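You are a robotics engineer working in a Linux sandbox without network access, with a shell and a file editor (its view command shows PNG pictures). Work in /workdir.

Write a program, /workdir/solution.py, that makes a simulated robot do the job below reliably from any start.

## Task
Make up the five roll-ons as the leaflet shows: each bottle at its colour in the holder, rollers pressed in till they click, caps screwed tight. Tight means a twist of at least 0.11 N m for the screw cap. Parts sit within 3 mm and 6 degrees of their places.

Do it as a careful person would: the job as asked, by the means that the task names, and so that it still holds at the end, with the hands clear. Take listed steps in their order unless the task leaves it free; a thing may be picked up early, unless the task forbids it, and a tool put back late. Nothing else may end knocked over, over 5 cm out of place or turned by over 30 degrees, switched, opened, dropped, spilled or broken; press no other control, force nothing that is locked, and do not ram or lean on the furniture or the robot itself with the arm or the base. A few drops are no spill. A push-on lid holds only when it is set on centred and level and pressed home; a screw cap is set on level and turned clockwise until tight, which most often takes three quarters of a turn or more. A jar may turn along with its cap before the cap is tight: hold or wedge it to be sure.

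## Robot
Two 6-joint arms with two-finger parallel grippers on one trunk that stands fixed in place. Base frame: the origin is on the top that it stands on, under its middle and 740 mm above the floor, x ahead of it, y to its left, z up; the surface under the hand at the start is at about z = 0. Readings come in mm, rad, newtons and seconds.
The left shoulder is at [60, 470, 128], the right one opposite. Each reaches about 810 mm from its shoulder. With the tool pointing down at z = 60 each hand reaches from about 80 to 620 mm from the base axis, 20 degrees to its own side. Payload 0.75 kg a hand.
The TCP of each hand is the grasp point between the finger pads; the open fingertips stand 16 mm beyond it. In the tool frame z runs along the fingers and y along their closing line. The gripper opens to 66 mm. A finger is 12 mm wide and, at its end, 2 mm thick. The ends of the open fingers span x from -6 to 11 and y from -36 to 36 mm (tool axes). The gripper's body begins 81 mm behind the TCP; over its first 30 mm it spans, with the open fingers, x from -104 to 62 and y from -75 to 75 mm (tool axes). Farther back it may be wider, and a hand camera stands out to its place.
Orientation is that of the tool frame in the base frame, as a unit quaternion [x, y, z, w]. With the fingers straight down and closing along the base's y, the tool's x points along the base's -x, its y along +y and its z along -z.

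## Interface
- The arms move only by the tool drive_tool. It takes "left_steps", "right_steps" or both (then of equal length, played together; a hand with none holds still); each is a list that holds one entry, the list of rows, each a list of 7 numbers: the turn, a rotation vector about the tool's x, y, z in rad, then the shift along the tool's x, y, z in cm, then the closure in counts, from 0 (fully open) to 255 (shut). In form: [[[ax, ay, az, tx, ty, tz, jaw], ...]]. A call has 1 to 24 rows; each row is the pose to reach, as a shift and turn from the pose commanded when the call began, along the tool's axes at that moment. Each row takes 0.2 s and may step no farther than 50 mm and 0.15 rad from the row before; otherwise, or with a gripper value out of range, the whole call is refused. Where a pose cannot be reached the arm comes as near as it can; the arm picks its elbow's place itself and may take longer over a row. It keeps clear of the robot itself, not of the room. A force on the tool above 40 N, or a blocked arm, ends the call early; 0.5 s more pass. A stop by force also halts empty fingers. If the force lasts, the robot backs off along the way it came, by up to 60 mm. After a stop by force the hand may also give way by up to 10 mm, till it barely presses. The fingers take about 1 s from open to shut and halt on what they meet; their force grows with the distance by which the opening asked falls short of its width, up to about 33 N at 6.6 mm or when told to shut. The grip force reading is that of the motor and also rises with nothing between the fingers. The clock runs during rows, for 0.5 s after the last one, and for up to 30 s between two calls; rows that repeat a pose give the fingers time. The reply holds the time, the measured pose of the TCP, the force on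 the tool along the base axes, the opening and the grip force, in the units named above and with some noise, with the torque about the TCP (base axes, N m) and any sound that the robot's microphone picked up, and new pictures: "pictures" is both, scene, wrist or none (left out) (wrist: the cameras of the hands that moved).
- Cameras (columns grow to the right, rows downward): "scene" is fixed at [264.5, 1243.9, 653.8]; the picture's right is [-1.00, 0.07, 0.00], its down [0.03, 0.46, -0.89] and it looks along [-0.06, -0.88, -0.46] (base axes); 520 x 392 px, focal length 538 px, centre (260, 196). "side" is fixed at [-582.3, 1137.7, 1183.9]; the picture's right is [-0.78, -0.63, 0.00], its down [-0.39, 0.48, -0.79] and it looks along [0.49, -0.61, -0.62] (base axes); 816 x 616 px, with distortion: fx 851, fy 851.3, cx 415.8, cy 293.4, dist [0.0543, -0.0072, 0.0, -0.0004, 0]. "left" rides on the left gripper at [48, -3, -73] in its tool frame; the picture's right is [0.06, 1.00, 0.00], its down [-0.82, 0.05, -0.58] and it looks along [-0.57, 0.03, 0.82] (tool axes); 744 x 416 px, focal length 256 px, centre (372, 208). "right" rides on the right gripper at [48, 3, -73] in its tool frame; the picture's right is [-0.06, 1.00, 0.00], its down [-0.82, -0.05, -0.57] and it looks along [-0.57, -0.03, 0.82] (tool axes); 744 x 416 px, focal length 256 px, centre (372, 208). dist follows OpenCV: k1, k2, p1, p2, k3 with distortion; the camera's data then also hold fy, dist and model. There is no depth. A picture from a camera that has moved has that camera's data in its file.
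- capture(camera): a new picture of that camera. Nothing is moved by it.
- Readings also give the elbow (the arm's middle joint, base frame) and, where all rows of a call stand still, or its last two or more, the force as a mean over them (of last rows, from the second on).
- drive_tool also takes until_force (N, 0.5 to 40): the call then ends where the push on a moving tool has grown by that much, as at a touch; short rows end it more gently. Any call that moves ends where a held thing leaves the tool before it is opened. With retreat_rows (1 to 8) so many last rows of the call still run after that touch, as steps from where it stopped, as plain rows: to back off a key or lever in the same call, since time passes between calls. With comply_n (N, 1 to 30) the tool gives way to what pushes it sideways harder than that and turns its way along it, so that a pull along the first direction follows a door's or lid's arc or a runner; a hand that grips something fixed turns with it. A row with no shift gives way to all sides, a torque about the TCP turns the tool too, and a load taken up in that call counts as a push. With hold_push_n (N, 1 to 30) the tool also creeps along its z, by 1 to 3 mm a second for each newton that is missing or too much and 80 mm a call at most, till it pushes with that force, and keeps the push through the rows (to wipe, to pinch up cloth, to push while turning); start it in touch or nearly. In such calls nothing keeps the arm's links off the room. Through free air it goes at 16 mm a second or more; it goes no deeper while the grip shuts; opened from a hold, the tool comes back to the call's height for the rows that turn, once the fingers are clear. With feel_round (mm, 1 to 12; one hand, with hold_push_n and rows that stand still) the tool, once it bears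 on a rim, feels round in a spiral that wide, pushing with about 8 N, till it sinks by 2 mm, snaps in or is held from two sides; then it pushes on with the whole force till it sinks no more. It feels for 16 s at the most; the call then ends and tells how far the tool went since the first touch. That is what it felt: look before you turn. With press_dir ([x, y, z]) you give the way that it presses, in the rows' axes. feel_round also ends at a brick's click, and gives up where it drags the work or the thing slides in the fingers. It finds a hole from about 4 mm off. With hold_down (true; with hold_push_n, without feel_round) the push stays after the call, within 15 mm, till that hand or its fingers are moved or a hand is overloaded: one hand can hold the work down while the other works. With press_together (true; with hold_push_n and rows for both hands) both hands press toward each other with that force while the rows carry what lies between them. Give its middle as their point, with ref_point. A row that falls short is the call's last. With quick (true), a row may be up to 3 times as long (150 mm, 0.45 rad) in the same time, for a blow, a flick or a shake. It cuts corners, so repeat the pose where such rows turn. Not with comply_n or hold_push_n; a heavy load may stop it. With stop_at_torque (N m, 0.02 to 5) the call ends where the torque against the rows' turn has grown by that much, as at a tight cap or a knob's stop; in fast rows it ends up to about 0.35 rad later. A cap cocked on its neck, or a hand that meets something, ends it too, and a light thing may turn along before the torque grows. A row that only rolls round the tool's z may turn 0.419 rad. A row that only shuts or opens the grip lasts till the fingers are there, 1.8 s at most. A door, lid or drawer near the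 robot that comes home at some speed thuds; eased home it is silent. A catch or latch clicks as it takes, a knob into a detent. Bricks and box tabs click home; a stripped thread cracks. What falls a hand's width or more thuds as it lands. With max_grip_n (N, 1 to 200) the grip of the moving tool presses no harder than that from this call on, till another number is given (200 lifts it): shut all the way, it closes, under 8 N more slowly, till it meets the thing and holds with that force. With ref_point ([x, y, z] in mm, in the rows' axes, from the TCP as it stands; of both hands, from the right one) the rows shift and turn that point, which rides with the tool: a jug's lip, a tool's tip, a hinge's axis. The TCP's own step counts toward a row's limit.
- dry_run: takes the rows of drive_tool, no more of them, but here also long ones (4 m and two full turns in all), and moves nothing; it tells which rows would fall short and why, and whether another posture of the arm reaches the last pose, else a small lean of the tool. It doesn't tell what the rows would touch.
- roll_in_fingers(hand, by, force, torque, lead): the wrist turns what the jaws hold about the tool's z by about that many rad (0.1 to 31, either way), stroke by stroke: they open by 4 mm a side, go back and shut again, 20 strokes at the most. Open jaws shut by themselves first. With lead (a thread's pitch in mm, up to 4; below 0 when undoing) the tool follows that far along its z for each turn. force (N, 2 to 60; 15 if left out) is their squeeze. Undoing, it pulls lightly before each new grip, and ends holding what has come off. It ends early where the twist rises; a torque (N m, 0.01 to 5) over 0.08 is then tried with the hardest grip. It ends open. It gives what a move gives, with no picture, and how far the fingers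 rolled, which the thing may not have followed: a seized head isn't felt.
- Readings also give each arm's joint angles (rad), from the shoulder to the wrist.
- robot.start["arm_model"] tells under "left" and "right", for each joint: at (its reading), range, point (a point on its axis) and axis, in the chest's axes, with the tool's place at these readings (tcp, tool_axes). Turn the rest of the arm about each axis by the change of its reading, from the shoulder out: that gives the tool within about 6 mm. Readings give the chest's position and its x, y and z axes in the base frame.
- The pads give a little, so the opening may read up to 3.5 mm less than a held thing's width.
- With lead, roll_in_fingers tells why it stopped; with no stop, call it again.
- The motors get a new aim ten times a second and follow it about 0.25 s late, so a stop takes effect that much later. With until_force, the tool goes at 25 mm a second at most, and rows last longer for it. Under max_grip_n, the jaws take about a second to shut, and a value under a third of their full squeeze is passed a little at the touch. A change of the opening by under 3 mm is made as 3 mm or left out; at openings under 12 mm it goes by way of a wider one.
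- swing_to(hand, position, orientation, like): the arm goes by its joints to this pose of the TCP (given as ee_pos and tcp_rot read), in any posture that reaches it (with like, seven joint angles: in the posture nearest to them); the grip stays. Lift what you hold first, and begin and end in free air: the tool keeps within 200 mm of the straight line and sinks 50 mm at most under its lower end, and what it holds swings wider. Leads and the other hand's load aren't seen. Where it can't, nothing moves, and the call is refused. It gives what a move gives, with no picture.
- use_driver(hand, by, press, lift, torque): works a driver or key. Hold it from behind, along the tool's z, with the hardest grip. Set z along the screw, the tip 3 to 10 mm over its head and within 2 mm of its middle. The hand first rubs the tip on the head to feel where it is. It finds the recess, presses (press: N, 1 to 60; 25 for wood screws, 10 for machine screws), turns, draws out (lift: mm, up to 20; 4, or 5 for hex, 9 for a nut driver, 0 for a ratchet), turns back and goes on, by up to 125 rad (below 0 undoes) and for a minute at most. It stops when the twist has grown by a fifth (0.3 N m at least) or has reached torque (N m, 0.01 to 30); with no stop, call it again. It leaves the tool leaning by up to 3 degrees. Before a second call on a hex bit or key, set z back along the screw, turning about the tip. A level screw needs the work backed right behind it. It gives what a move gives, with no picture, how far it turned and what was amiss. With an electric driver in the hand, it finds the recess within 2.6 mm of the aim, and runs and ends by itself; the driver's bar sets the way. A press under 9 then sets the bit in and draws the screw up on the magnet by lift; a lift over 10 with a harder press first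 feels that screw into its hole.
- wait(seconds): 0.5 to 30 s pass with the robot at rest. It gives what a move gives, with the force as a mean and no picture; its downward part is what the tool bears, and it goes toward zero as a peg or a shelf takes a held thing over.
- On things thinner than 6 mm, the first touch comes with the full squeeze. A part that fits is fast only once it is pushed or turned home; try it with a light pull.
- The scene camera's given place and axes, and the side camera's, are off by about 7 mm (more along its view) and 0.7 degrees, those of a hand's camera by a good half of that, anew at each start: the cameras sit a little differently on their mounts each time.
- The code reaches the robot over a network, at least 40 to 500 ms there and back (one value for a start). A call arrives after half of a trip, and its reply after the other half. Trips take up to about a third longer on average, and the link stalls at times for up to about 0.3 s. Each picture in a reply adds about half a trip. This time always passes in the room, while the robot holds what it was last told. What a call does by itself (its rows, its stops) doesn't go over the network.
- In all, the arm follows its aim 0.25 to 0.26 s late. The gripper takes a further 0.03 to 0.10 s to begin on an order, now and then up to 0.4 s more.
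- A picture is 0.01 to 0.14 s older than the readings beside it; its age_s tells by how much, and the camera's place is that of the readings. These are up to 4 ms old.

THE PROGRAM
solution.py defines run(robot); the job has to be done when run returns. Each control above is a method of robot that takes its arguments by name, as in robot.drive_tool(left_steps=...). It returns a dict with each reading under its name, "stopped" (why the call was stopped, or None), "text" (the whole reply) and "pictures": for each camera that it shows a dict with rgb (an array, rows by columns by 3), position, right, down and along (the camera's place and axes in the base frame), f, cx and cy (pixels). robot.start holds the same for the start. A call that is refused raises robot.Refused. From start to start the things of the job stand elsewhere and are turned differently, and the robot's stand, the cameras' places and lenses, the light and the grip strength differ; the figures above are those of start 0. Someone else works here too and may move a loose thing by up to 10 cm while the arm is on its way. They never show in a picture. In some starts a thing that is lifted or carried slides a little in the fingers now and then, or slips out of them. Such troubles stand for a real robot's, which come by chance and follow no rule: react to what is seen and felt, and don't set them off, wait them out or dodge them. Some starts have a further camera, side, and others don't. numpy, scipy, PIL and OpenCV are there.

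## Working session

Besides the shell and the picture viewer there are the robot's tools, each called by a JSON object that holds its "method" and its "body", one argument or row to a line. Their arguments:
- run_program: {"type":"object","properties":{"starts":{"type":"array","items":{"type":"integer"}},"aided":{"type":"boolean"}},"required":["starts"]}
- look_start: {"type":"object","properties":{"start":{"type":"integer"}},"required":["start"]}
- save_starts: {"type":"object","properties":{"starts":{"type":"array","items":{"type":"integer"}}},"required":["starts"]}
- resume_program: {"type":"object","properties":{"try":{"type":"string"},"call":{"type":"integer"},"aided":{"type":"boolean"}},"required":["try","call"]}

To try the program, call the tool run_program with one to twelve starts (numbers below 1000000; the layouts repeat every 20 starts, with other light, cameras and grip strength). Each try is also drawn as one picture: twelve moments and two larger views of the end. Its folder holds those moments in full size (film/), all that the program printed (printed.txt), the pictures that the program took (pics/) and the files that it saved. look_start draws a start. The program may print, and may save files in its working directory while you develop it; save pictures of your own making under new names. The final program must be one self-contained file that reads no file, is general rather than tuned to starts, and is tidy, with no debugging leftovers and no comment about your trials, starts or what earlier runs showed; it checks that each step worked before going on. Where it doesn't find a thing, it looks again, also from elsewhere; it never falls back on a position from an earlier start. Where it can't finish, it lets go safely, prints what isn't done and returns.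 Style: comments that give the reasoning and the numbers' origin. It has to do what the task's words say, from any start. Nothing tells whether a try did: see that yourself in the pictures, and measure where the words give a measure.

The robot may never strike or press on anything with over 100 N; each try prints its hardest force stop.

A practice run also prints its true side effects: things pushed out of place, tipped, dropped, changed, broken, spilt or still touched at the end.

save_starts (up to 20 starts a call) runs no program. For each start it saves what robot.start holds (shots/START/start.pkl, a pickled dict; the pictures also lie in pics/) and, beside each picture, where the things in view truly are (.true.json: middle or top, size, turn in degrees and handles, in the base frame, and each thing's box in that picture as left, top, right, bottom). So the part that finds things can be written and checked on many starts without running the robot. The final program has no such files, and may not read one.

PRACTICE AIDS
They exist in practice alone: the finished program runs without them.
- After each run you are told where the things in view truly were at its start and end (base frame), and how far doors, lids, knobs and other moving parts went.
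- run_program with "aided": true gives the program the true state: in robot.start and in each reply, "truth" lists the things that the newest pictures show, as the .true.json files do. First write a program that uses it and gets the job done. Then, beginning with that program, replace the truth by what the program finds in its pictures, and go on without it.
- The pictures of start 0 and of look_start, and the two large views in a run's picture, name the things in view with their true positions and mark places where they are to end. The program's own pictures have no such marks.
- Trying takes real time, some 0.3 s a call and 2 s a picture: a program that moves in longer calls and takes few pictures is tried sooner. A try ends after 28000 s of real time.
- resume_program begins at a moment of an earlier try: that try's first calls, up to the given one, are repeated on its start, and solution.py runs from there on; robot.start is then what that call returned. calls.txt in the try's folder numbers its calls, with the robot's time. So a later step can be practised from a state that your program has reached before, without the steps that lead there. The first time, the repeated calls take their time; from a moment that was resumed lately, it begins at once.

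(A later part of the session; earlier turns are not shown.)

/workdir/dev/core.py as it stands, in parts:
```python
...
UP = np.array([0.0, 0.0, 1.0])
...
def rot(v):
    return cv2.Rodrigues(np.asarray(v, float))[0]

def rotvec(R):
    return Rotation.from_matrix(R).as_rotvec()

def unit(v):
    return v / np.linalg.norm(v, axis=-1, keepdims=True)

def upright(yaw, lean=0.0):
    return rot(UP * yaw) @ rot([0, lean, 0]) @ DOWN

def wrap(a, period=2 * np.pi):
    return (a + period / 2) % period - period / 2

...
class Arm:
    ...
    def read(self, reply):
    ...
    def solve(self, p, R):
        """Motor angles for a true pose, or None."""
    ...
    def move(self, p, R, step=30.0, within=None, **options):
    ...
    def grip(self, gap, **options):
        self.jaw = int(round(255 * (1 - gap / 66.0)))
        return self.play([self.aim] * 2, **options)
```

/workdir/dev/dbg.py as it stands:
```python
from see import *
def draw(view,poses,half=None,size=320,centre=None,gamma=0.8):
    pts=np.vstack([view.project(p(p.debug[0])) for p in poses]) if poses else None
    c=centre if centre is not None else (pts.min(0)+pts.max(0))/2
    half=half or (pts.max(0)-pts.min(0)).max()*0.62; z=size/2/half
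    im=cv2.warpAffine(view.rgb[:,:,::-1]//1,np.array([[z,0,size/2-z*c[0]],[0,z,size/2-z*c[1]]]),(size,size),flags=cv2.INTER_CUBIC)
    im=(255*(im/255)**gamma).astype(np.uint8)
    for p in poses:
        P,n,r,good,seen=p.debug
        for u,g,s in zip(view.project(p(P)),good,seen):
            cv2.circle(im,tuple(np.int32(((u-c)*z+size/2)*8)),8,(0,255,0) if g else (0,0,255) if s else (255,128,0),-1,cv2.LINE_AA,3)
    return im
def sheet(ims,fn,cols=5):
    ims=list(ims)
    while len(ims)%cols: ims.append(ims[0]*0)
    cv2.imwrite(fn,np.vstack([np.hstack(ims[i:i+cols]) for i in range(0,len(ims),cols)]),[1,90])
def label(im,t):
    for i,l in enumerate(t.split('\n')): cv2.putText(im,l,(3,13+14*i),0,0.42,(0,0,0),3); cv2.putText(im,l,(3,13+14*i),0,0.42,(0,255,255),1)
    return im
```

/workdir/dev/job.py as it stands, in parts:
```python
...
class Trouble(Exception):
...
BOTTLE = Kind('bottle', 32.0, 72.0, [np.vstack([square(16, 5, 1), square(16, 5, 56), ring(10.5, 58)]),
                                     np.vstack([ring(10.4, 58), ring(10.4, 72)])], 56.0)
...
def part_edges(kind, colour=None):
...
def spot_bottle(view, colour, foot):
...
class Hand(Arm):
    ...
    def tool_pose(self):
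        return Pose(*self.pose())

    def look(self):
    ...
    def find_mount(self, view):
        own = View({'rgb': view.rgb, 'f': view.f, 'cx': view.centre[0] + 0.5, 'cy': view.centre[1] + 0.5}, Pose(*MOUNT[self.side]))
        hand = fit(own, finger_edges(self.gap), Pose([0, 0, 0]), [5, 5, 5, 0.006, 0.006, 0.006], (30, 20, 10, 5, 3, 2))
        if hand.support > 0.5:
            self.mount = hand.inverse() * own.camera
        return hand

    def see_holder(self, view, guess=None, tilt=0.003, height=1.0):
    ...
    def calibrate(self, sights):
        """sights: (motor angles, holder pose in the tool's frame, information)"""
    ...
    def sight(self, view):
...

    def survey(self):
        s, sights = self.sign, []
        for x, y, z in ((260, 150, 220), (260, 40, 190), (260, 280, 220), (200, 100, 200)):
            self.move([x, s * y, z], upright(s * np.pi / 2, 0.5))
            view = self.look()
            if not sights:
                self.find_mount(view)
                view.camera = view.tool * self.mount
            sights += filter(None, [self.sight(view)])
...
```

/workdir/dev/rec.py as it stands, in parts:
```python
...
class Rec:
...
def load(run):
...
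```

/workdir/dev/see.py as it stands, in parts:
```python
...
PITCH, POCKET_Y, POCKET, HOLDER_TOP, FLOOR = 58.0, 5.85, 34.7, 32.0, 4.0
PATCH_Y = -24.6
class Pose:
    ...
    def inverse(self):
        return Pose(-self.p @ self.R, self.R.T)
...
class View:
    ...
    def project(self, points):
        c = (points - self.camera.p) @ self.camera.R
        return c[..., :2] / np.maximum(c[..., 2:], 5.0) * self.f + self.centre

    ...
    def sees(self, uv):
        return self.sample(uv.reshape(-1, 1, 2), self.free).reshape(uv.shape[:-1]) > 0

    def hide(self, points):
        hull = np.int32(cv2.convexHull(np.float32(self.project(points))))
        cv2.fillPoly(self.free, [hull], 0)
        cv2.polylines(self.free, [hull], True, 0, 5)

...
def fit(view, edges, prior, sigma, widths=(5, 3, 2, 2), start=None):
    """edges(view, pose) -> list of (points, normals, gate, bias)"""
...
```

View /workdir/start0/pics/000_side.png

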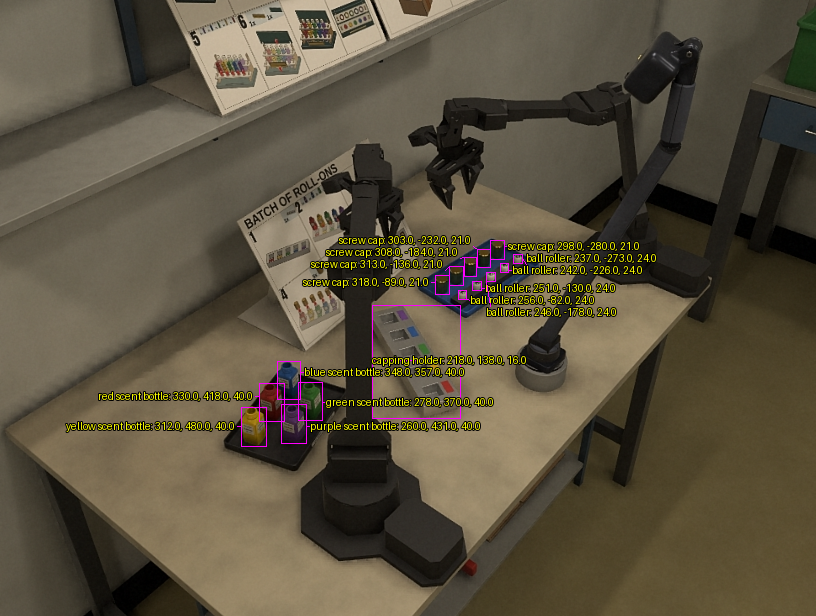

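```bash
cd /workdir; ls runs/006_start0 runs/006_start0/pics; cat runs/006_start0/printed.txt | tail -20; ls shots/0 shots/0/pics; cat shots/0/pics/000_scene.true.json | head -c 3000
```

```text
runs/006_start0:
calls.txt
film
film.png
log.pkl
pics
printed.txt
solution.py

runs/006_start0/pics:
000_left.json
000_left.png
000_right.json
000_right.png
000_scene.json
000_scene.png
000_side.json
000_side.png
004_left.json
004_left.png
006_left.json
006_left.png
009_left.json
009_left.png
011_left.json
011_left.png
014_left.json
014_left.png
021_right.json
021_right.png
023_right.json
023_right.png
026_right.json
026_right.png
028_right.json
028_right.png
left [1.3 1.2 0.6 0.5 1. ] [ 0.   0.7 -8.3 49.3 25.5  8. ] [ 4.   2.1 -5.3 -1.6 -0.1 -4.7] [-9.1 -4.5] -0.5722872334737445
Traceback (most recent call last):
  File "solution.py", line 11, in run
    res=h.survey(); print(h.side,res,h.error[:6]*1000,h.mount.minus(Pose(*MOUNT[h.side]))*[1,1,1,1e3,1e3,1e3],h.holder.p[:2]-H['centre'][:2],np.degrees(h.holder.yaw)-H['yaw'])
  File "/workdir/dev/job.py", line 138, in survey
    raise Trouble('holder not found')
job.Trouble: holder not found
shots/0:
pics
start.pkl

shots/0/pics:
000_left.json
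000_left.png
000_left.true.json
000_right.json
000_right.png
000_right.true.json
000_scene.json
000_scene.png
000_scene.true.json
000_side.json
000_side.png
000_side.true.json
{"time_s": 0.0, "things": [{"name": "capping holder", "centre": [218.0, 138.0, 16.0], "size": [296.0, 76.0, 32.0], "yaw": -29.0, "tilt": 0, "foot_top_z": [0.0, 32.0], "box": [184, 190, 311, 242]}, {"name": "red scent bottle", "centre": [330.0, 418.0, 40.0], "size": [32.0, 32.0, 72.0], "yaw": -74.0, "tilt": 0, "foot_top_z": [4.0, 76.0], "box": [183, 261, 203, 301]}, {"name": "yellow scent bottle", "centre": [312.0, 480.0, 40.0], "size": [32.0, 32.0, 72.0], "yaw": -74.0, "tilt": 0, "foot_top_z": [4.0, 76.0], "box": [191, 281, 213, 322]}, {"name": "green scent bottle", "centre": [278.0, 370.0, 40.0], "size": [32.0, 32.0, 72.0], "yaw": -74.0, "tilt": 0, "foot_top_z": [4.0, 76.0], "box": [211, 246, 231, 284]}, {"name": "blue scent bottle", "centre": [348.0, 357.0, 40.0], "size": [32.0, 32.0, 72.0], "yaw": -74.0, "tilt": 0, "foot_top_z": [4.0, 76.0], "box": [176, 243, 195, 281]}, {"name": "purple scent bottle", "centre": [260.0, 431.0, 40.0], "size": [32.0, 32.0, 72.0], "yaw": -74.0, "tilt": 0, "foot_top_z": [4.0, 76.0], "box": [221, 264, 241, 304]}, {"name": "ball roller", "centre": [256.0, -82.0, 24.0], "size": [19.0, 19.0, 27.0], "yaw": -96.0, "tilt": 0, "foot_top_z": [11.0, 38.0], "box": [225, 168, 232, 175]}, {"name": "screw cap", "centre": [318.0, -89.0, 21.0], "size": [29.0, 29.0, 34.0], "yaw": -96.0, "tilt": 0, "foot_top_z": [4.0, 39.0], "box": [200, 165, 212, 179]}, {"name": "ball roller", "centre": [251.0, -130.0, 24.0], "size": [19.0, 19.0, 27.0], "yaw": -96.0, "tilt": 0, "foot_top_z": [11.0, 38.0], "box": [227, 160, 234, 168]}, {"name": "screw cap", "centre": [313.0, -136.0, 21.0], "size": [29.0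, 29.0, 34.0], "yaw": -96.0, "tilt": 0, "foot_top_z": [4.0, 39.0], "box": [203, 158, 214, 173]}, {"name": "ball roller", "centre": [246.0, -178.0, 24.0], "size": [19.0, 19.0, 27.0], "yaw": -96.0, "tilt": 0, "foot_top_z": [11.0, 38.0], "box": [228, 153, 235, 161]}, {"name": "screw cap", "centre": [308.0, -184.0, 21.0], "size": [29.0, 29.0, 34.0], "yaw": -96.0, "tilt": 0, "foot_top_z": [4.0, 39.0], "box": [205, 151, 215, 166]}, {"name": "ball roller", "centre": [242.0, -226.0, 24.0], "size": [19.0, 19.0, 27.0], "yaw": -96.0, "tilt": 0, "foot_top_z": [11.0, 38.0], "box": [230, 147, 236, 154]}, {"name": "screw cap", "centre": [303.0, -232.0, 21.0], "size": [29.0, 29.0, 34.0], "yaw": -96.0, "tilt": 0, "foot_top_z": [4.0, 39.0], "box": [207, 145, 217, 159]}, {"name": "ball roller", "centre": [237.0, -273.0, 24.0], "size": [19.0, 19.0, 27.0], "yaw": -96.0, "tilt": 0, "foot_top_z": [11.0, 38.0], "box": [231, 141, 237, 148]}, {"name": "screw cap", "centre": [298.0, -280.0, 21.0], "size": [29.0, 29.0, 34.0], "yaw": -96.0, "tilt": 0, "foot_top_z": [4.0, 39.0], "box": [209, 139, 219, 152]}]}
```

```bash
cd /workdir; python3 -c "
import cv2,numpy as np
ims=[cv2.imread(f'runs/006_start0/pics/{n}_right.png') for n in ('021','023','026','028')]
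cv2.imwrite('v1.jpg',np.vstack([np.hstack(ims[:2]),np.hstack(ims[2:])]))"
```

```text
(no output)
```

View /workdir/v1.jpg

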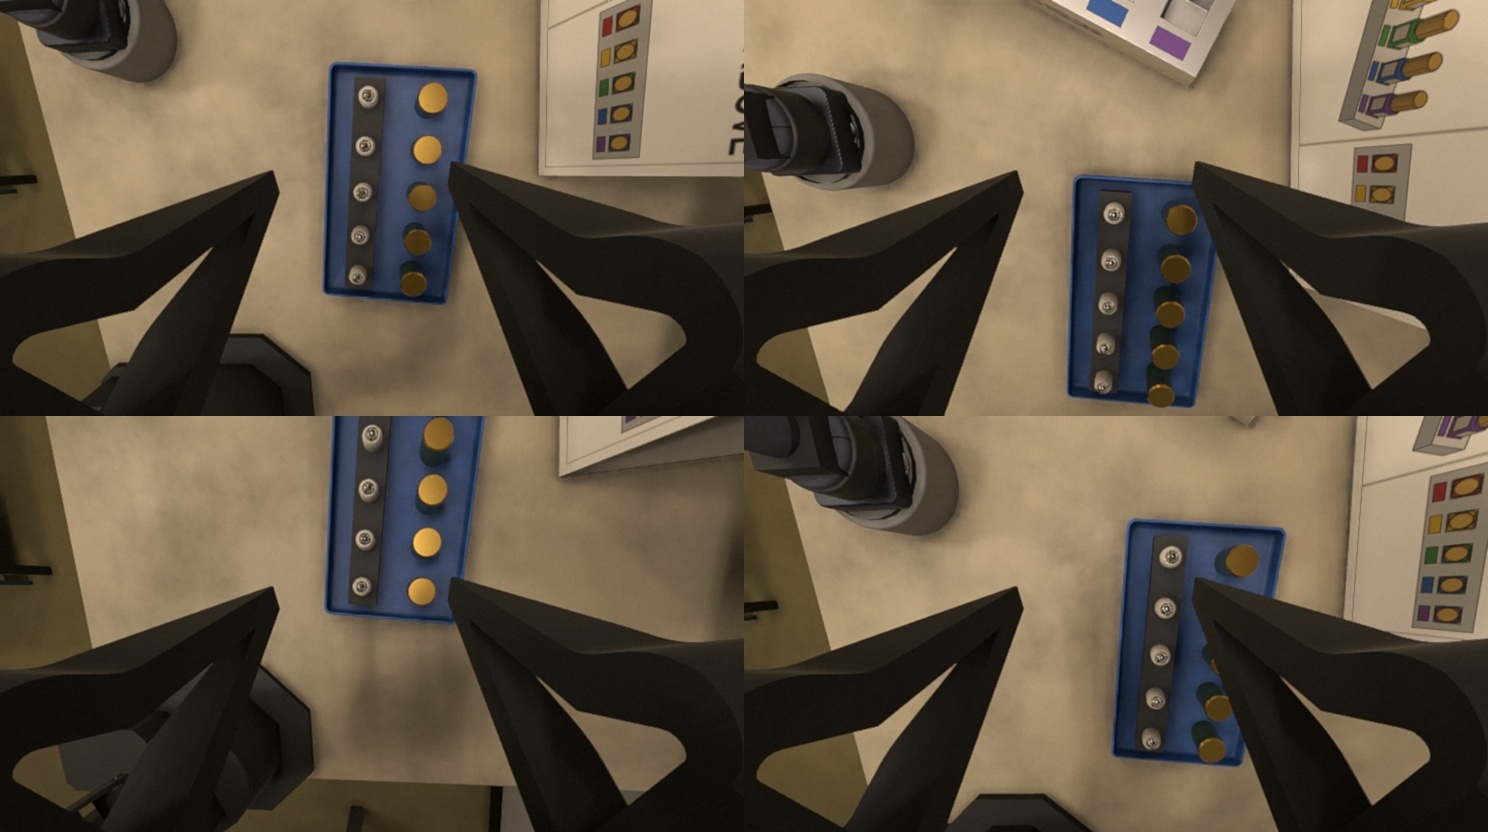

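```bash
cd /workdir/dev; cat > c1.py <<'E'
import pickle,json,numpy as np
from core import *
class F: pass
r=F(); r.start=pickle.load(open('../shots/0/start.pkl','rb'))
L=Arm(r,'left')
print(L.limits.round(2).tolist())
for z in (40,60,80,100,120,140,170,200):
    row=[]
    for lean in (0,0.1,0.2,0.3):
        d=400
        while True:
            q=L.solve(np.array([60+d*np.cos(-1),470+d*np.sin(-1),z]),upright(-1,-lean))
            if q is None: break
            q0=q; d+=2
        row.append((d-2,round(q0[2],2),round(q0[4],2)))
    print(z,row)
for s in range(20):
    T={}
    for c in ('scene','side','left','right'):
        try:
            for t in json.load(open(f'../shots/{s}/pics/000_{c}.true.json'))['things']: T[t['name']]=t
        except FileNotFoundError: pass
    H=T['capping holder']; R=rot(UP*np.radians(H['yaw']))
    P=np.array([R@[(k-2)*58,5.85,0]+H['centre'] for k in range(5)])[:,:2]
    print(s,H['centre'][:2],H['yaw'],'L',np.hypot(*(P-[60,470]).T).round().astype(int),'R',np.hypot(*(P-[60,-470]).T).round().astype(int),'post',int(np.hypot(*P.T).min()))
E
python3 c1.py
```

```text
[[-3.05, 3.05], [-1.82, 1.22], [0.03, 3.11], [-3.05, 3.05], [-1.83, 2.2], [-3.05, 3.05]]
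40 [(594, np.float64(0.33), np.float64(1.69)), (614, np.float64(0.34), np.float64(1.59)), (634, np.float64(0.35), np.float64(1.47)), (654, np.float64(0.36), np.float64(1.36))]
60 [(590, np.float64(0.33), np.float64(1.73)), (610, np.float64(0.33), np.float64(1.62)), (630, np.float64(0.35), np.float64(1.51)), (652, np.float64(0.25), np.float64(1.45))]
80 [(586, np.float64(0.27), np.float64(1.79)), (606, np.float64(0.29), np.float64(1.68)), (626, np.float64(0.32), np.float64(1.56)), (646, np.float64(0.34), np.float64(1.44))]
100 [(580, np.float64(0.31), np.float64(1.8)), (600, np.float64(0.32), np.float64(1.7)), (620, np.float64(0.35), np.float64(1.58)), (642, np.float64(0.28), np.float64(1.5))]
120 [(574, np.float64(0.29), np.float64(1.85)), (594, np.float64(0.3), np.float64(1.74)), (614, np.float64(0.34), np.float64(1.62)), (636, np.float64(0.28), np.float64(1.54))]
140 [(566, np.float64(0.34), np.float64(1.86)), (586, np.float64(0.35), np.float64(1.75)), (608, np.float64(0.29), np.float64(1.67)), (628, np.float64(0.35), np.float64(1.54))]
170 [(554, np.float64(0.33), np.float64(1.92)), (574, np.float64(0.35), np.float64(1.81)), (596, np.float64(0.3), np.float64(1.72)), (618, np.float64(0.26), np.float64(1.64))]
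200 [(540, np.float64(0.33), np.float64(1.97)), (560, np.float64(0.34), np.float64(1.86)), (582, np.float64(0.31), np.float64(1.77)), (604, np.float64(0.3), np.float64(1.67))]
0 [218.0, 138.0] -29.0 L [277 318 364 413 464] R [672 651 634 622 616] post 232
1 [246.0, 142.0] -166.0 L [428 402 383 372 369] R [702 667 635 607 583] post 172
2 [286.0, 110.0] 94.0 L [528 475 422 372 324] R [517 568 620 673 727] post 288
3 [319.0, -4.0] -74.0 L [429 485 541 598 655] R [624 579 537 498 463] post 312
4 [296.0, 77.0] -165.0 L [508 483 464 452 447] R [670 629 591 557 526] post 190
5 [230.0, 105.0] -130.0 L [375 387 408 435 468] R [706 651 597 544 493] post 160
6 [270.0, 27.0] -97.0 L [401 446 493 543 594] R [653 597 541 486 431] post 270
7 [237.0, 106.0] -86.0 L [303 354 407 461 516] R [714 659 605 551 499] post 251
8 [202.0, 67.0] 48.0 L [489 453 422 397 380] R [459 508 558 610 663] post 121
9 [296.0, 54.0] -5.0 L [418 443 473 509 548] R [553 564 580 602 628] post 193
10 [268.0, 121.0] -124.0 L [378 391 412 439 472] R [738 681 625 569 513] post 209
11 [255.0, 68.0] 142.0 L [555 502 449 398 350] R [542 551 567 587 613] post 209
12 [304.0, 41.0] 18.0 L [478 479 488 503 524] R [498 533 571 612 655] post 192
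13 [272.0, 44.0] 36.0 L [503 483 470 464 465] R [465 511 559 609 660] post 175
14 [260.0, 91.0] 32.0 L [447 431 423 422 430] R [514 555 599 645 693] post 162
15 [206.0, 90.0] 140.0 L [514 461 410 361 314] R [534 551 573 601 632] post 196
16 [266.0, 107.0] 166.0 L [508 463 422 384 353] R [629 615 607 604 606] post 199
17 [243.0, 112.0] -76.0 L [292 347 403 460 517] R [714 663 613 565 518] post 268
18 [226.0, 118.0] 121.0 L [505 447 390 332 275] R [533 568 607 648 692] post 249
19 [248.0, 110.0] -85.0 L [305 356 408 462 517] R [720 666 612 559 508] post 263
```

```bash
cd /workdir/dev; python3 - <<'E'
s=open('job.py').read()
i=s.index('    def survey(self):')
s=s[:i]+'''    def stance(self, p, yaw):
        """The upright tool at p, leaning outward by as little as the reach asks."""
        out = np.r_[unit(p[:2] - self.shoulder[:2]), 0]
        for lean in np.arange(0, 0.41, 0.04):
            R = rot(np.cross(out, UP) * lean) @ upright(yaw)
            if self.solve(p + 8 * out, R) is not None:
                return R
        raise Trouble('out of reach')

    def heading(self, p, yaws):
        """The first of these headings that the wrist can take at p with the body clear of the post."""
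        out = p[:2] - self.shoulder[:2]
        def cost(yaw):
            nose = p[:2] + 60 * np.array([np.cos(yaw), np.sin(yaw)])
            return max(0, abs(wrap(yaw - np.arctan2(out[1], out[0]))) - 2.6) + max(0, 130 - np.linalg.norm(nose)) / 50
        return min(yaws, key=cost)

    def travel(self, p, yaw, height=175.0):
        here = self.tool_pose()
        p = np.array(p, float)
        if np.linalg.norm((p - here.p)[:2]) > 15:
            if here.p[2] < height - 10:
                above = np.r_[here.p[:2], height]
                self.move(above, self.stance(above, here.yaw + np.pi))
            if p[2] < height - 10:
                above = np.r_[p[:2], height]
                self.move(above, self.stance(above, yaw))
        self.move(p, self.stance(p, yaw))

    def survey(self):
        s, sights = self.sign, []
        for x, y, z, yaw, lean in ((260, 150, 220, 1, 0.5), (260, 40, 190, -1, 0), (260, 40, 190, 1, 0.5),
                                   (260, 280, 220, 1, 0.5), (200, 100, 200, -1, 0)):
            self.move([x, s * y, z], upright(s * yaw * np.pi / 2, lean))
            view = self.look()
            if not sights:
                self.find_mount(view)
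                view.camera = view.tool * self.mount
            sights += filter(None, [self.sight(view)])
            if sights:
                break
        else:
            raise Trouble('holder not found')
        self.calibrate(sights)
        patches = self.holder([[(k - 2) * PITCH, PATCH_Y + dy, HOLDER_TOP] for k in range(5) for dy in (0, 45)])
        for yaw in s * np.array([0.9, -0.2, -1.3, -2.4]):
            best = None
            for along in (-60, 0, 60):
                for back in (0, 50, 100, 150, 200):
                    for lean in (-0.2, 0, 0.3):
                        p = self.holder([along, 0, 140])
                        p[:2] += back * unit(self.shoulder[:2] - p[:2])
                        R = upright(yaw, lean)
                        if np.hypot(*p[:2]) < 170 or self.solve(p, R) is None:
                            continue
                        trial = View({'rgb': view.rgb, 'f': view.f, 'cx': 372, 'cy': 208}, Pose(p, R) * self.mount)
                        trial.free = view.free
                        score = trial.sees(trial.project(patches)).sum() - 0.01 * back - 0.005 * abs(along) - abs(lean)
                        if best is None or score > best[0]:
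                            best = score, p, R
            if best and best[0] > 4:
                self.move(*best[1:])
                sights += filter(None, [self.sight(self.look())])
                res = self.calibrate(sights)
        return res

    def park(self):
        self.travel([250, self.sign * 330, 200], -self.sign * np.pi / 2)
'''
open('job.py','w').write(s)
E
cat > /workdir/solution.py <<'E'
import numpy as np, sys
sys.path.insert(0,'/workdir/dev')
from rec import Rec
from job import *
from dbg import *
np.set_printoptions(precision=1,suppress=True,linewidth=200)
def run(robot):
    robot=Rec(robot)
    L,R=Hand(robot,'left'),Hand(robot,'right'); R.park()
    print(L.survey())
    h=L; ims=[]
    h.travel([290,380,200],0); v=h.look()
    B=[spot_bottle(v,k,4) for k in range(5)]
    for k in range(5):
        b=B[k]; yaw=-np.pi/2+wrap(b.yaw,np.pi/2)
        h.jaw=int(255*(1-48/66))
        h.travel(b.p+[0,0,110],yaw); v=h.look()
        b=fit(v,part_edges(BOTTLE,k),b,[8,8,1,.003,.003,.2],(10,6,3,2)); ims.append(draw(v,[b]))
        yaw=-np.pi/2+wrap(b.yaw,np.pi/2)
        h.move(b.p+[0,0,56],upright(yaw),15,0.7); v=h.look()
        b2=fit(v,part_edges(BOTTLE,k),b,[8,8,1,.003,.003,.2],(10,6,3,2)); ims.append(draw(v,[b2]))
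        print(k,'at grasp',(h.tool_pose().inverse()*b2).p,b2.p-b.p,round(b2.support,2))
        h.grip(0); print(' gap',h.gap,h.reply['left_grasp_force'],h.reply['stopped'])
        held=h.tool_pose().inverse()*b2
        h.move(b.p+[0,0,175],upright(yaw)); 
        pk=h.holder([(k-2)*PITCH,POCKET_Y,FLOOR]); yaw=h.heading(pk,h.holder.yaw+np.pi/2*np.array([1,0,2,3]))
        h.travel(pk+[0,0,56+28+15],yaw)
        for it in range(4):
            v=h.look()
            b=fit(v,part_edges(BOTTLE,k),v.tool*held,[3,3,3,.05,.05,.05],(8,5,3,2)); held=v.tool.inverse()*b
            for part in BOTTLE.parts: v.hide(b(part))
            H=h.see_holder(v,h.holder); 
            if it==0 or it==3: ims.append(draw(v,[b,H],half=200))
            h.holder=H
            want=H*Pose([(k-2)*PITCH,POCKET_Y,HOLDER_TOP+4]); want.R=rot(UP*(b.yaw+wrap(H.yaw-b.yaw,np.pi/2)))
            print(' held',held.p,np.degrees(rotvec(held.R@held.R.T))[:0],np.degrees(held.R[:2,2]),round(b.support,2),'holder',H.count,round(H.support,2),'miss',b.p-want.p,np.degrees(rotvec(b.R@want.R.T)))
            if it==3 or (it and np.linalg.norm((b.p-want.p)[:2])<0.6): break
            t=want*held.inverse(); h.move(t.p,t.R,15,0.5)
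        t=want*held.inverse(); f0=h.force
        h.move(t.p-[0,0,12],t.R,4); print(' in',h.tool_pose().p-t.p,h.force-f0,h.reply['stopped'])
        h.move(t.p-[0,0,34],t.R,6); print(' in',h.tool_pose().p-t.p,h.force-f0,h.reply['stopped'])
        h.grip(44); h.move(t.p+[0,0,50],t.R); v=h.look()
        b=fit(v,part_edges(BOTTLE,k),H*Pose([(k-2)*PITCH,POCKET_Y,FLOOR]),[8,8,10,.05,.05,.2],(10,6,3,2)); ims.append(draw(v,[b]))
        print(' end',(H.inverse()*b).p,np.degrees(rotvec(H.R.T@b.R)))
    h.park()
    sheet(ims,'b.jpg')
E
```

```text
(no output)
```

{"method": "run_program", "body": {
  "starts": [0],
  "aided": true
}}

```text
start 0: the program crashed; ended at 72 s after 56 calls; force stops 0; side effects: roll red is still touched; picture: runs/007_start0/film.png
truly, at the start (base frame, mm): capping holder middle [218.0, 138.0, 16.0], turned -29.0 degrees; red scent bottle middle [330.0, 418.0, 40.0], turned -74.0 degrees; yellow scent bottle middle [312.0, 480.0, 40.0], turned -74.0 degrees; green scent bottle middle [278.0, 370.0, 40.0], turned -74.0 degrees; blue scent bottle middle [348.0, 357.0, 40.0], turned -74.0 degrees; purple scent bottle middle [260.0, 431.0, 40.0], turned -74.0 degrees; ball roller middle [256.0, -82.0, 24.0], turned -96.0 degrees; screw cap middle [318.0, -89.0, 21.0], turned -96.0 degrees; ball roller middle [251.0, -130.0, 24.0], turned -96.0 degrees; screw cap middle [313.0, -136.0, 21.0], turned -96.0 degrees; ball roller middle [246.0, -178.0, 24.0], turned -96.0 degrees; screw cap middle [308.0, -184.0, 21.0], turned -96.0 degrees; ball roller middle [242.0, -226.0, 24.0], turned -96.0 degrees; screw cap middle [303.0, -232.0, 21.0], turned -96.0 degrees; ball roller middle [237.0, -273.0, 24.0], turned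 -96.0 degrees; screw cap middle [298.0, -280.0, 21.0], turned -96.0 degrees
truly, at the end (base frame, mm): capping holder middle [218.0, 138.0, 16.0], turned -29.0 degrees; red scent bottle middle [132.0, 211.0, 155.0], turned 53.0 degrees; yellow scent bottle middle [312.0, 480.0, 40.0], turned -74.0 degrees; green scent bottle middle [278.0, 370.0, 40.0], turned -74.0 degrees; blue scent bottle middle [348.0, 357.0, 40.0], turned -74.0 degrees; purple scent bottle middle [260.0, 431.0, 40.0], turned -74.0 degrees; ball roller middle [256.0, -82.0, 24.0], turned -96.0 degrees; screw cap middle [318.0, -89.0, 21.0], turned -96.0 degrees; ball roller middle [251.0, -130.0, 24.0], turned -96.0 degrees; screw cap middle [313.0, -136.0, 21.0], turned -96.0 degrees; ball roller middle [246.0, -178.0, 24.0], turned -96.0 degrees; screw cap middle [308.0, -184.0, 21.0], turned -96.0 degrees; ball roller middle [242.0, -226.0, 24.0], turned -96.0 degrees; screw cap middle [303.0, -232.0, 21.0], turned -96.0 degrees; ball roller middle [237.0, -273.0, 24.0], turned -96.0 degrees; screw cap middle [298.0, -280.0, 21.0], turned -96.0 degrees
[0.9 1.7 0.8 1.7 0.8]
0 at grasp [ 0.7  0.5 54.8] [0.4 0.5 0.5] 0.75
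 gap 30.8 33.0 None
 held [-0.5 -0.2 56.8] [] [-1.2  0.2] 0.76 holder 452 0.99 miss [14.5 14.9 80.7] [-0.6  0.2 -6.9]
 held [-0.5 -0.2 56.9] [] [-1.2  0.2] 0.76 holder 453 0.98 miss [14.3 13.8 80.7] [-0.7  0.1 -6.9]
 held [-0.5 -0.1 57. ] [] [-1.3  0.2] 0.75 holder 459 1.0 miss [14.3 13.2 80.8] [-0.8  0.2 -7. ]
 held [-0.5 -0.2 57. ] [] [-1.3  0.2] 0.76 holder 459 0.99 miss [14.2 12.8 81. ] [-0.8  0.1 -7.2]
Traceback (most recent call last):
  File "solution.py", line 40, in run
    h.move(t.p-[0,0,12],t.R,4); print(' in',h.tool_pose().p-t.p,h.force-f0,h.reply['stopped'])
    ~~~~~~^^^^^^^^^^^^^^^^^^^^
  File "/workdir/dev/core.py", line 147, in move
    self.go(goal, step, **options)
    ~~~~~~~^^^^^^^^^^^^^^^^^^^^^^^
  File "/workdir/dev/core.py", line 141, in go
    return self.play(aims, **options)
           ~~~~~~~~~^^^^^^^^^^^^^^^^^
  File "/workdir/dev/core.py", line 111, in play
    reply = self.robot.drive_tool(**{self.side + '_steps': [self.rows(aims)]}, **options)
  File "/workdir/dev/rec.py", line 20, in call
    try: r=fn(**k)
           ~~^^^^^
Refused: row 1 steps farther than a row can; nothing moved
```

```bash
cd /workdir/dev; cat > show.py <<'E'
import sys,numpy as np
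from rec import load
np.set_printoptions(precision=2,suppress=True,linewidth=220)
run,a,b=sys.argv[1],int(sys.argv[2]),int(sys.argv[3])
n=0
for name,k,r in load(run):
    if name=='note':
        if a<=n<=b: print('   #',*k)
        continue
    if name=='refused':
        if a<=n<=b: print('REFUSED',k['name'],r)
        continue
    if name!='start': n+=1
    if not a<=n<=b or name=='start': continue
    if name=='capture': print(n,'cap',k['camera']); continue
    side=k.get('hand') or ('left' if 'left_steps' in k else 'right')
    o={x:y for x,y in k.items() if 'steps' not in x and x!='hand'}
    rows=k.get(side+'_steps',[[]])[0]
    if name=='dry_run': print(n,name,r.get('text')); continue
    print(n,side[0],name[:5],len(rows),np.round(rows[-1],2) if rows else '',o or '','->',np.array(r[side+'_ee_pos']),'F',np.array(r[side+'_wrist_force']),'Mz',r[side+'_moment'][2],'gap',r[side+'_finger_gap'],r['stopped'] or '', r.get('sound',''))
    if len(sys.argv)>4:
        print('     ',' | '.join(l for l in r['text'].split('\n') if not l.startswith(('left_','right_','chest','clock','left joints','right joints'))), np.array(r[side+'_joint angles']))
E
python3 show.py 007_start0 22 32 v
```

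```text
22 l drive 1 [ 0.01  0.    0.01 -0.27 -0.13  0.36 69.  ]  -> [329.5 419.5  59.8] F [-2.3  0.3  0.2] Mz -0.08 gap 48.0  
       [ 0.22 -0.11  0.    2.3  -0.05  0.93 -1.09]
23 l drive 1 [ 0.   -0.    0.   -0.12  0.08  0.1  69.  ]  -> [330.1 418.5  58. ] F [-3.6  0.3 -0.1] Mz 0.02 gap 48.0  
       [ 0.22 -0.1   0.    2.3  -0.05  0.93 -1.1 ]
24 cap left
25 l drive 2 [  0.   0.   0.   0.   0.   0. 255.]  -> [330.5 417.8  58.4] F [-3.1 -0.3 -0.1] Mz 0.01 gap 30.8  
       [ 0.22 -0.1   0.    2.3  -0.04  0.93 -1.1 ]
26 l drive 4 [ -0.02   0.01  -0.03   0.83   0.62 -12.36 255.  ]  -> [332.6 422.5 175.2] F [-0.1 -0.3 -3.1] Mz 0.03 gap 30.8  
       [ 0.21 -0.27  0.    2.03 -0.05  1.36 -1.1 ]
27 l drive 20 [  0.01  -0.01  -1.17  -8.2  -13.28   0.01 255.  ]  -> [228.6 311.4 173.9] F [0.3 0.  1.7] Mz -0.04 gap 30.8  
       [ 0.81 -0.42  0.    2.17 -0.07  1.38  0.69]
28 l drive 20 [  0.05   0.02  -1.18   8.98 -13.24  -1.17 255.  ]  -> [135.3 210.  170.4] F [ 0.4  2.9 -1.6] Mz -0.07 gap 30.8  
      left hand out of reach, approached as far as the arm can: row 18 (row 18: the arm would meet the robot's body; short by 4.0 mm and 0.035 rad) [ 1.33 -0.28  0.    2.06 -0.06  1.35  2.23]
29 l drive 3 [ -0.01   0.01  -0.13   2.16   0.88   7.16 255.  ]  -> [135.  209.3 171. ] F [-0.2  3.1 -1.7] Mz -0.04 gap 30.8  
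      left hand out of reach, approached as far as the arm can: row 1 (row 1: the arm would meet the robot's body; short by 27.0 mm and 0.052 rad) [ 1.33 -0.28  0.    2.06 -0.06  1.35  2.24]
30 cap left
31 l drive 6 [ -0.    -0.01  -0.11   2.51   0.6    7.89 255.  ]  -> [134.7 208.3 171.2] F [-0.3  3.7 -1.3] Mz -0.08 gap 30.8  
      left hand out of reach, approached as far as the arm can: row 1 (row 1: the arm would meet the robot's body; short by 12.0 mm and 0.017 rad) [ 1.33 -0.28  0.    2.06 -0.06  1.35  2.24]
32 l drive 6 [ -0.01  -0.    -0.11   2.49   0.72   7.9  255.  ]  -> [134.7 208.2 171.2] F [ 0.5  2.7 -1.4] Mz -0.03 gap 30.8  
      left hand out of reach, approached as far as the arm can: row 1 (row 1: the arm would meet the robot's body; short by 15.0 mm and 0.017 rad) [ 1.33 -0.27  0.    2.06 -0.06  1.35  2.24]
```

```bash
cd /workdir; ls runs/007_start0/film; python3 - <<'E'
import sys; sys.path.insert(0,'dev')
from rec import load
import glob
for f in sorted(glob.glob('runs/*/log.pkl')):
    for name,k,r in load('/workdir/'+f):
        if name not in('note','refused') and 'text' in r and ('meet' in r['text']):
            print(f,name,[l for l in r['text'].split('\n') if 'meet' in l][0][:160], r.get('left_ee_pos'), r.get('left_joint angles'), r.get('right_ee_pos'))
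E
```

```text
00_0s.png
01_9s.png
02_16s.png
03_22s.png
04_28s.png
05_34s.png
06_47s.png
07_52s.png
08_58s.png
09_63s.png
10_68s.png
11_72s.pngTraceback (most recent call last):
  File "<stdin>", line 5, in <module>
ValueError: too many values to unpack (expected 3)
```

View /workdir/runs/007_start0/film.png

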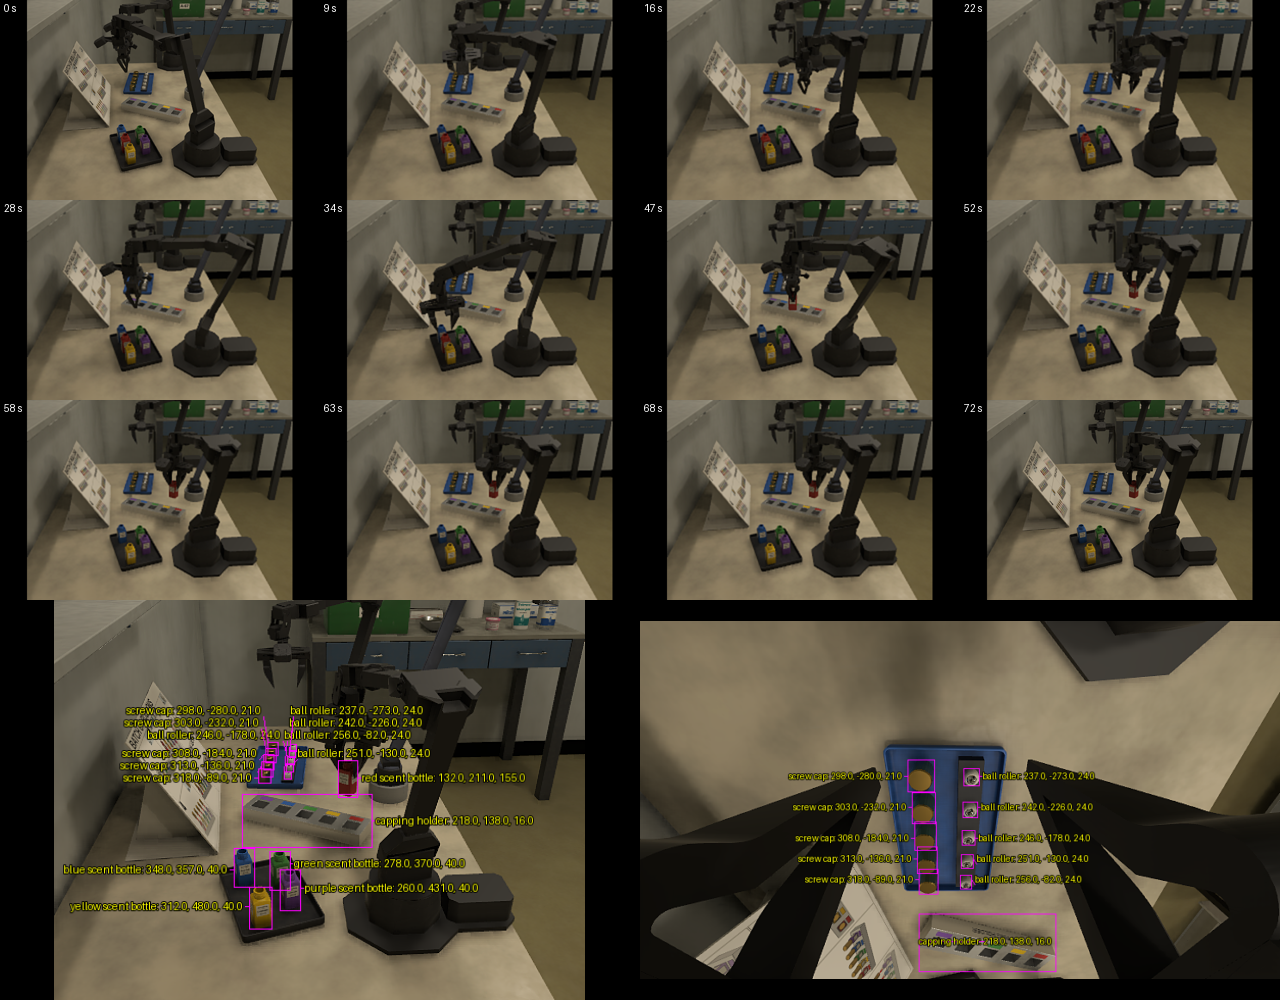

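```bash
cd /workdir; cat > solution.py <<'E'
import numpy as np, sys, re
sys.path.insert(0,'/workdir/dev')
from rec import Rec
from job import *
np.set_printoptions(precision=2,suppress=True,linewidth=200)
def run(robot):
    robot=Rec(robot)
    L,R=Hand(robot,'left'),Hand(robot,'right'); R.park()
    h=L; f=open('map.txt','w'); first=True
    def ok(p,yaw):
        nonlocal first
        q=h.solve(np.array(p,float),upright(yaw))
        if q is None: return '-'
        path=[h.q+(q-h.q)*t for t in (0.33,0.66,1)]
        r=robot.dry_run(left_steps=[h.rows(path)])
        if first or 'meet' in r['text']: print(p,round(yaw,2),q.round(2),{k:v for k,v in r.items()},file=f); first=False
        return 'X' if 'row 3' in r['text'] else '.'
    h.move([300,330,150],upright(-0.5))
    for d in (200,280,360,450,540):
        for z in (40,100,170):
            p=[60+d*np.cos(-0.5),470+d*np.sin(-0.5),z]
            print(d,z,''.join(ok(p,-0.5+a) for a in np.arange(-2.9,3,0.2)+0.0))
    for p in ([120,30,60],[120,30,110],[120,30,170],[150,80,60],[150,80,170],[120,200,60],[120,200,170]):
        az=np.arctan2(p[1]-470,p[0]-60)
        print(p,round(az,2),''.join(ok(p,az+a) for a in np.arange(-2.9,3,0.2)))
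E
```

```text
(no output)
```

{"method": "run_program", "body": {
  "starts": [0],
  "aided": true
}}

```text
start 0: the program ran to its end; ended at 101 s after 662 calls; force stops 0; side effects: none; picture: runs/008_start0/film.png
truly, at the start (base frame, mm): capping holder middle [218.0, 138.0, 16.0], turned -29.0 degrees; red scent bottle middle [330.0, 418.0, 40.0], turned -74.0 degrees; yellow scent bottle middle [312.0, 480.0, 40.0], turned -74.0 degrees; green scent bottle middle [278.0, 370.0, 40.0], turned -74.0 degrees; blue scent bottle middle [348.0, 357.0, 40.0], turned -74.0 degrees; purple scent bottle middle [260.0, 431.0, 40.0], turned -74.0 degrees; ball roller middle [256.0, -82.0, 24.0], turned -96.0 degrees; screw cap middle [318.0, -89.0, 21.0], turned -96.0 degrees; ball roller middle [251.0, -130.0, 24.0], turned -96.0 degrees; screw cap middle [313.0, -136.0, 21.0], turned -96.0 degrees; ball roller middle [246.0, -178.0, 24.0], turned -96.0 degrees; screw cap middle [308.0, -184.0, 21.0], turned -96.0 degrees; ball roller middle [242.0, -226.0, 24.0], turned -96.0 degrees; screw cap middle [303.0, -232.0, 21.0], turned -96.0 degrees; ball roller middle [237.0, -273.0, 24.0], turned -96.0 degrees; screw cap middle [298.0, -280.0, 21.0], turned -96.0 degrees
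truly, at the end (base frame, mm): capping holder middle [218.0, 138.0, 16.0], turned -29.0 degrees; red scent bottle middle [330.0, 418.0, 40.0], turned -74.0 degrees; yellow scent bottle middle [312.0, 480.0, 40.0], turned -74.0 degrees; green scent bottle middle [278.0, 370.0, 40.0], turned -74.0 degrees; blue scent bottle middle [348.0, 357.0, 40.0], turned -74.0 degrees; purple scent bottle middle [260.0, 431.0, 40.0], turned -74.0 degrees; ball roller middle [256.0, -82.0, 24.0], turned -96.0 degrees; screw cap middle [318.0, -89.0, 21.0], turned -96.0 degrees; ball roller middle [251.0, -130.0, 24.0], turned -96.0 degrees; screw cap middle [313.0, -136.0, 21.0], turned -96.0 degrees; ball roller middle [246.0, -178.0, 24.0], turned -96.0 degrees; screw cap middle [308.0, -184.0, 21.0], turned -96.0 degrees; ball roller middle [242.0, -226.0, 24.0], turned -96.0 degrees; screw cap middle [303.0, -232.0, 21.0], turned -96.0 degrees; ball roller middle [237.0, -273.0, 24.0], turned -96.0 degrees; screw cap middle [298.0, -280.0, 21.0], turned -96.0 degrees
200 40 ..............................
200 100 ..............................
200 170 ..............................
280 40 ..............................
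280 100 ..............................
280 170 ..............................
360 40 ..............................
360 100 ..............................
360 170 ..............................
450 40 ..............................
450 100 ..............................
450 170 ..............................
540 40 ..............................
540 100 ..............................
540 170 ..............................
[120, 30, 60] -1.44 XXXXXXXXXXXXXXXXXXXXXXXXXXXXXX
[120, 30, 110] -1.44 XXXXXXXXXXXXXXXXXXXXXXXXXXXXXX
[120, 30, 170] -1.44 XXXXXXXXXXXXXXXXXXXXXXXXXXXXXX
[150, 80, 60] -1.34 XXXX.XXX..XXXXXXXXXXXXXXXXXX..
[150, 80, 170] -1.34 XXXXXXXXXXXXXXXXXXXXXXXXXXXXXX
[120, 200, 60] -1.35 XXXXXXXXXXXXXXXXXXXXXXXXXXXXXX
[120, 200, 170] -1.35 XXXXXXXXXXXXXXXXXXXXXXXXXXXXXX
```

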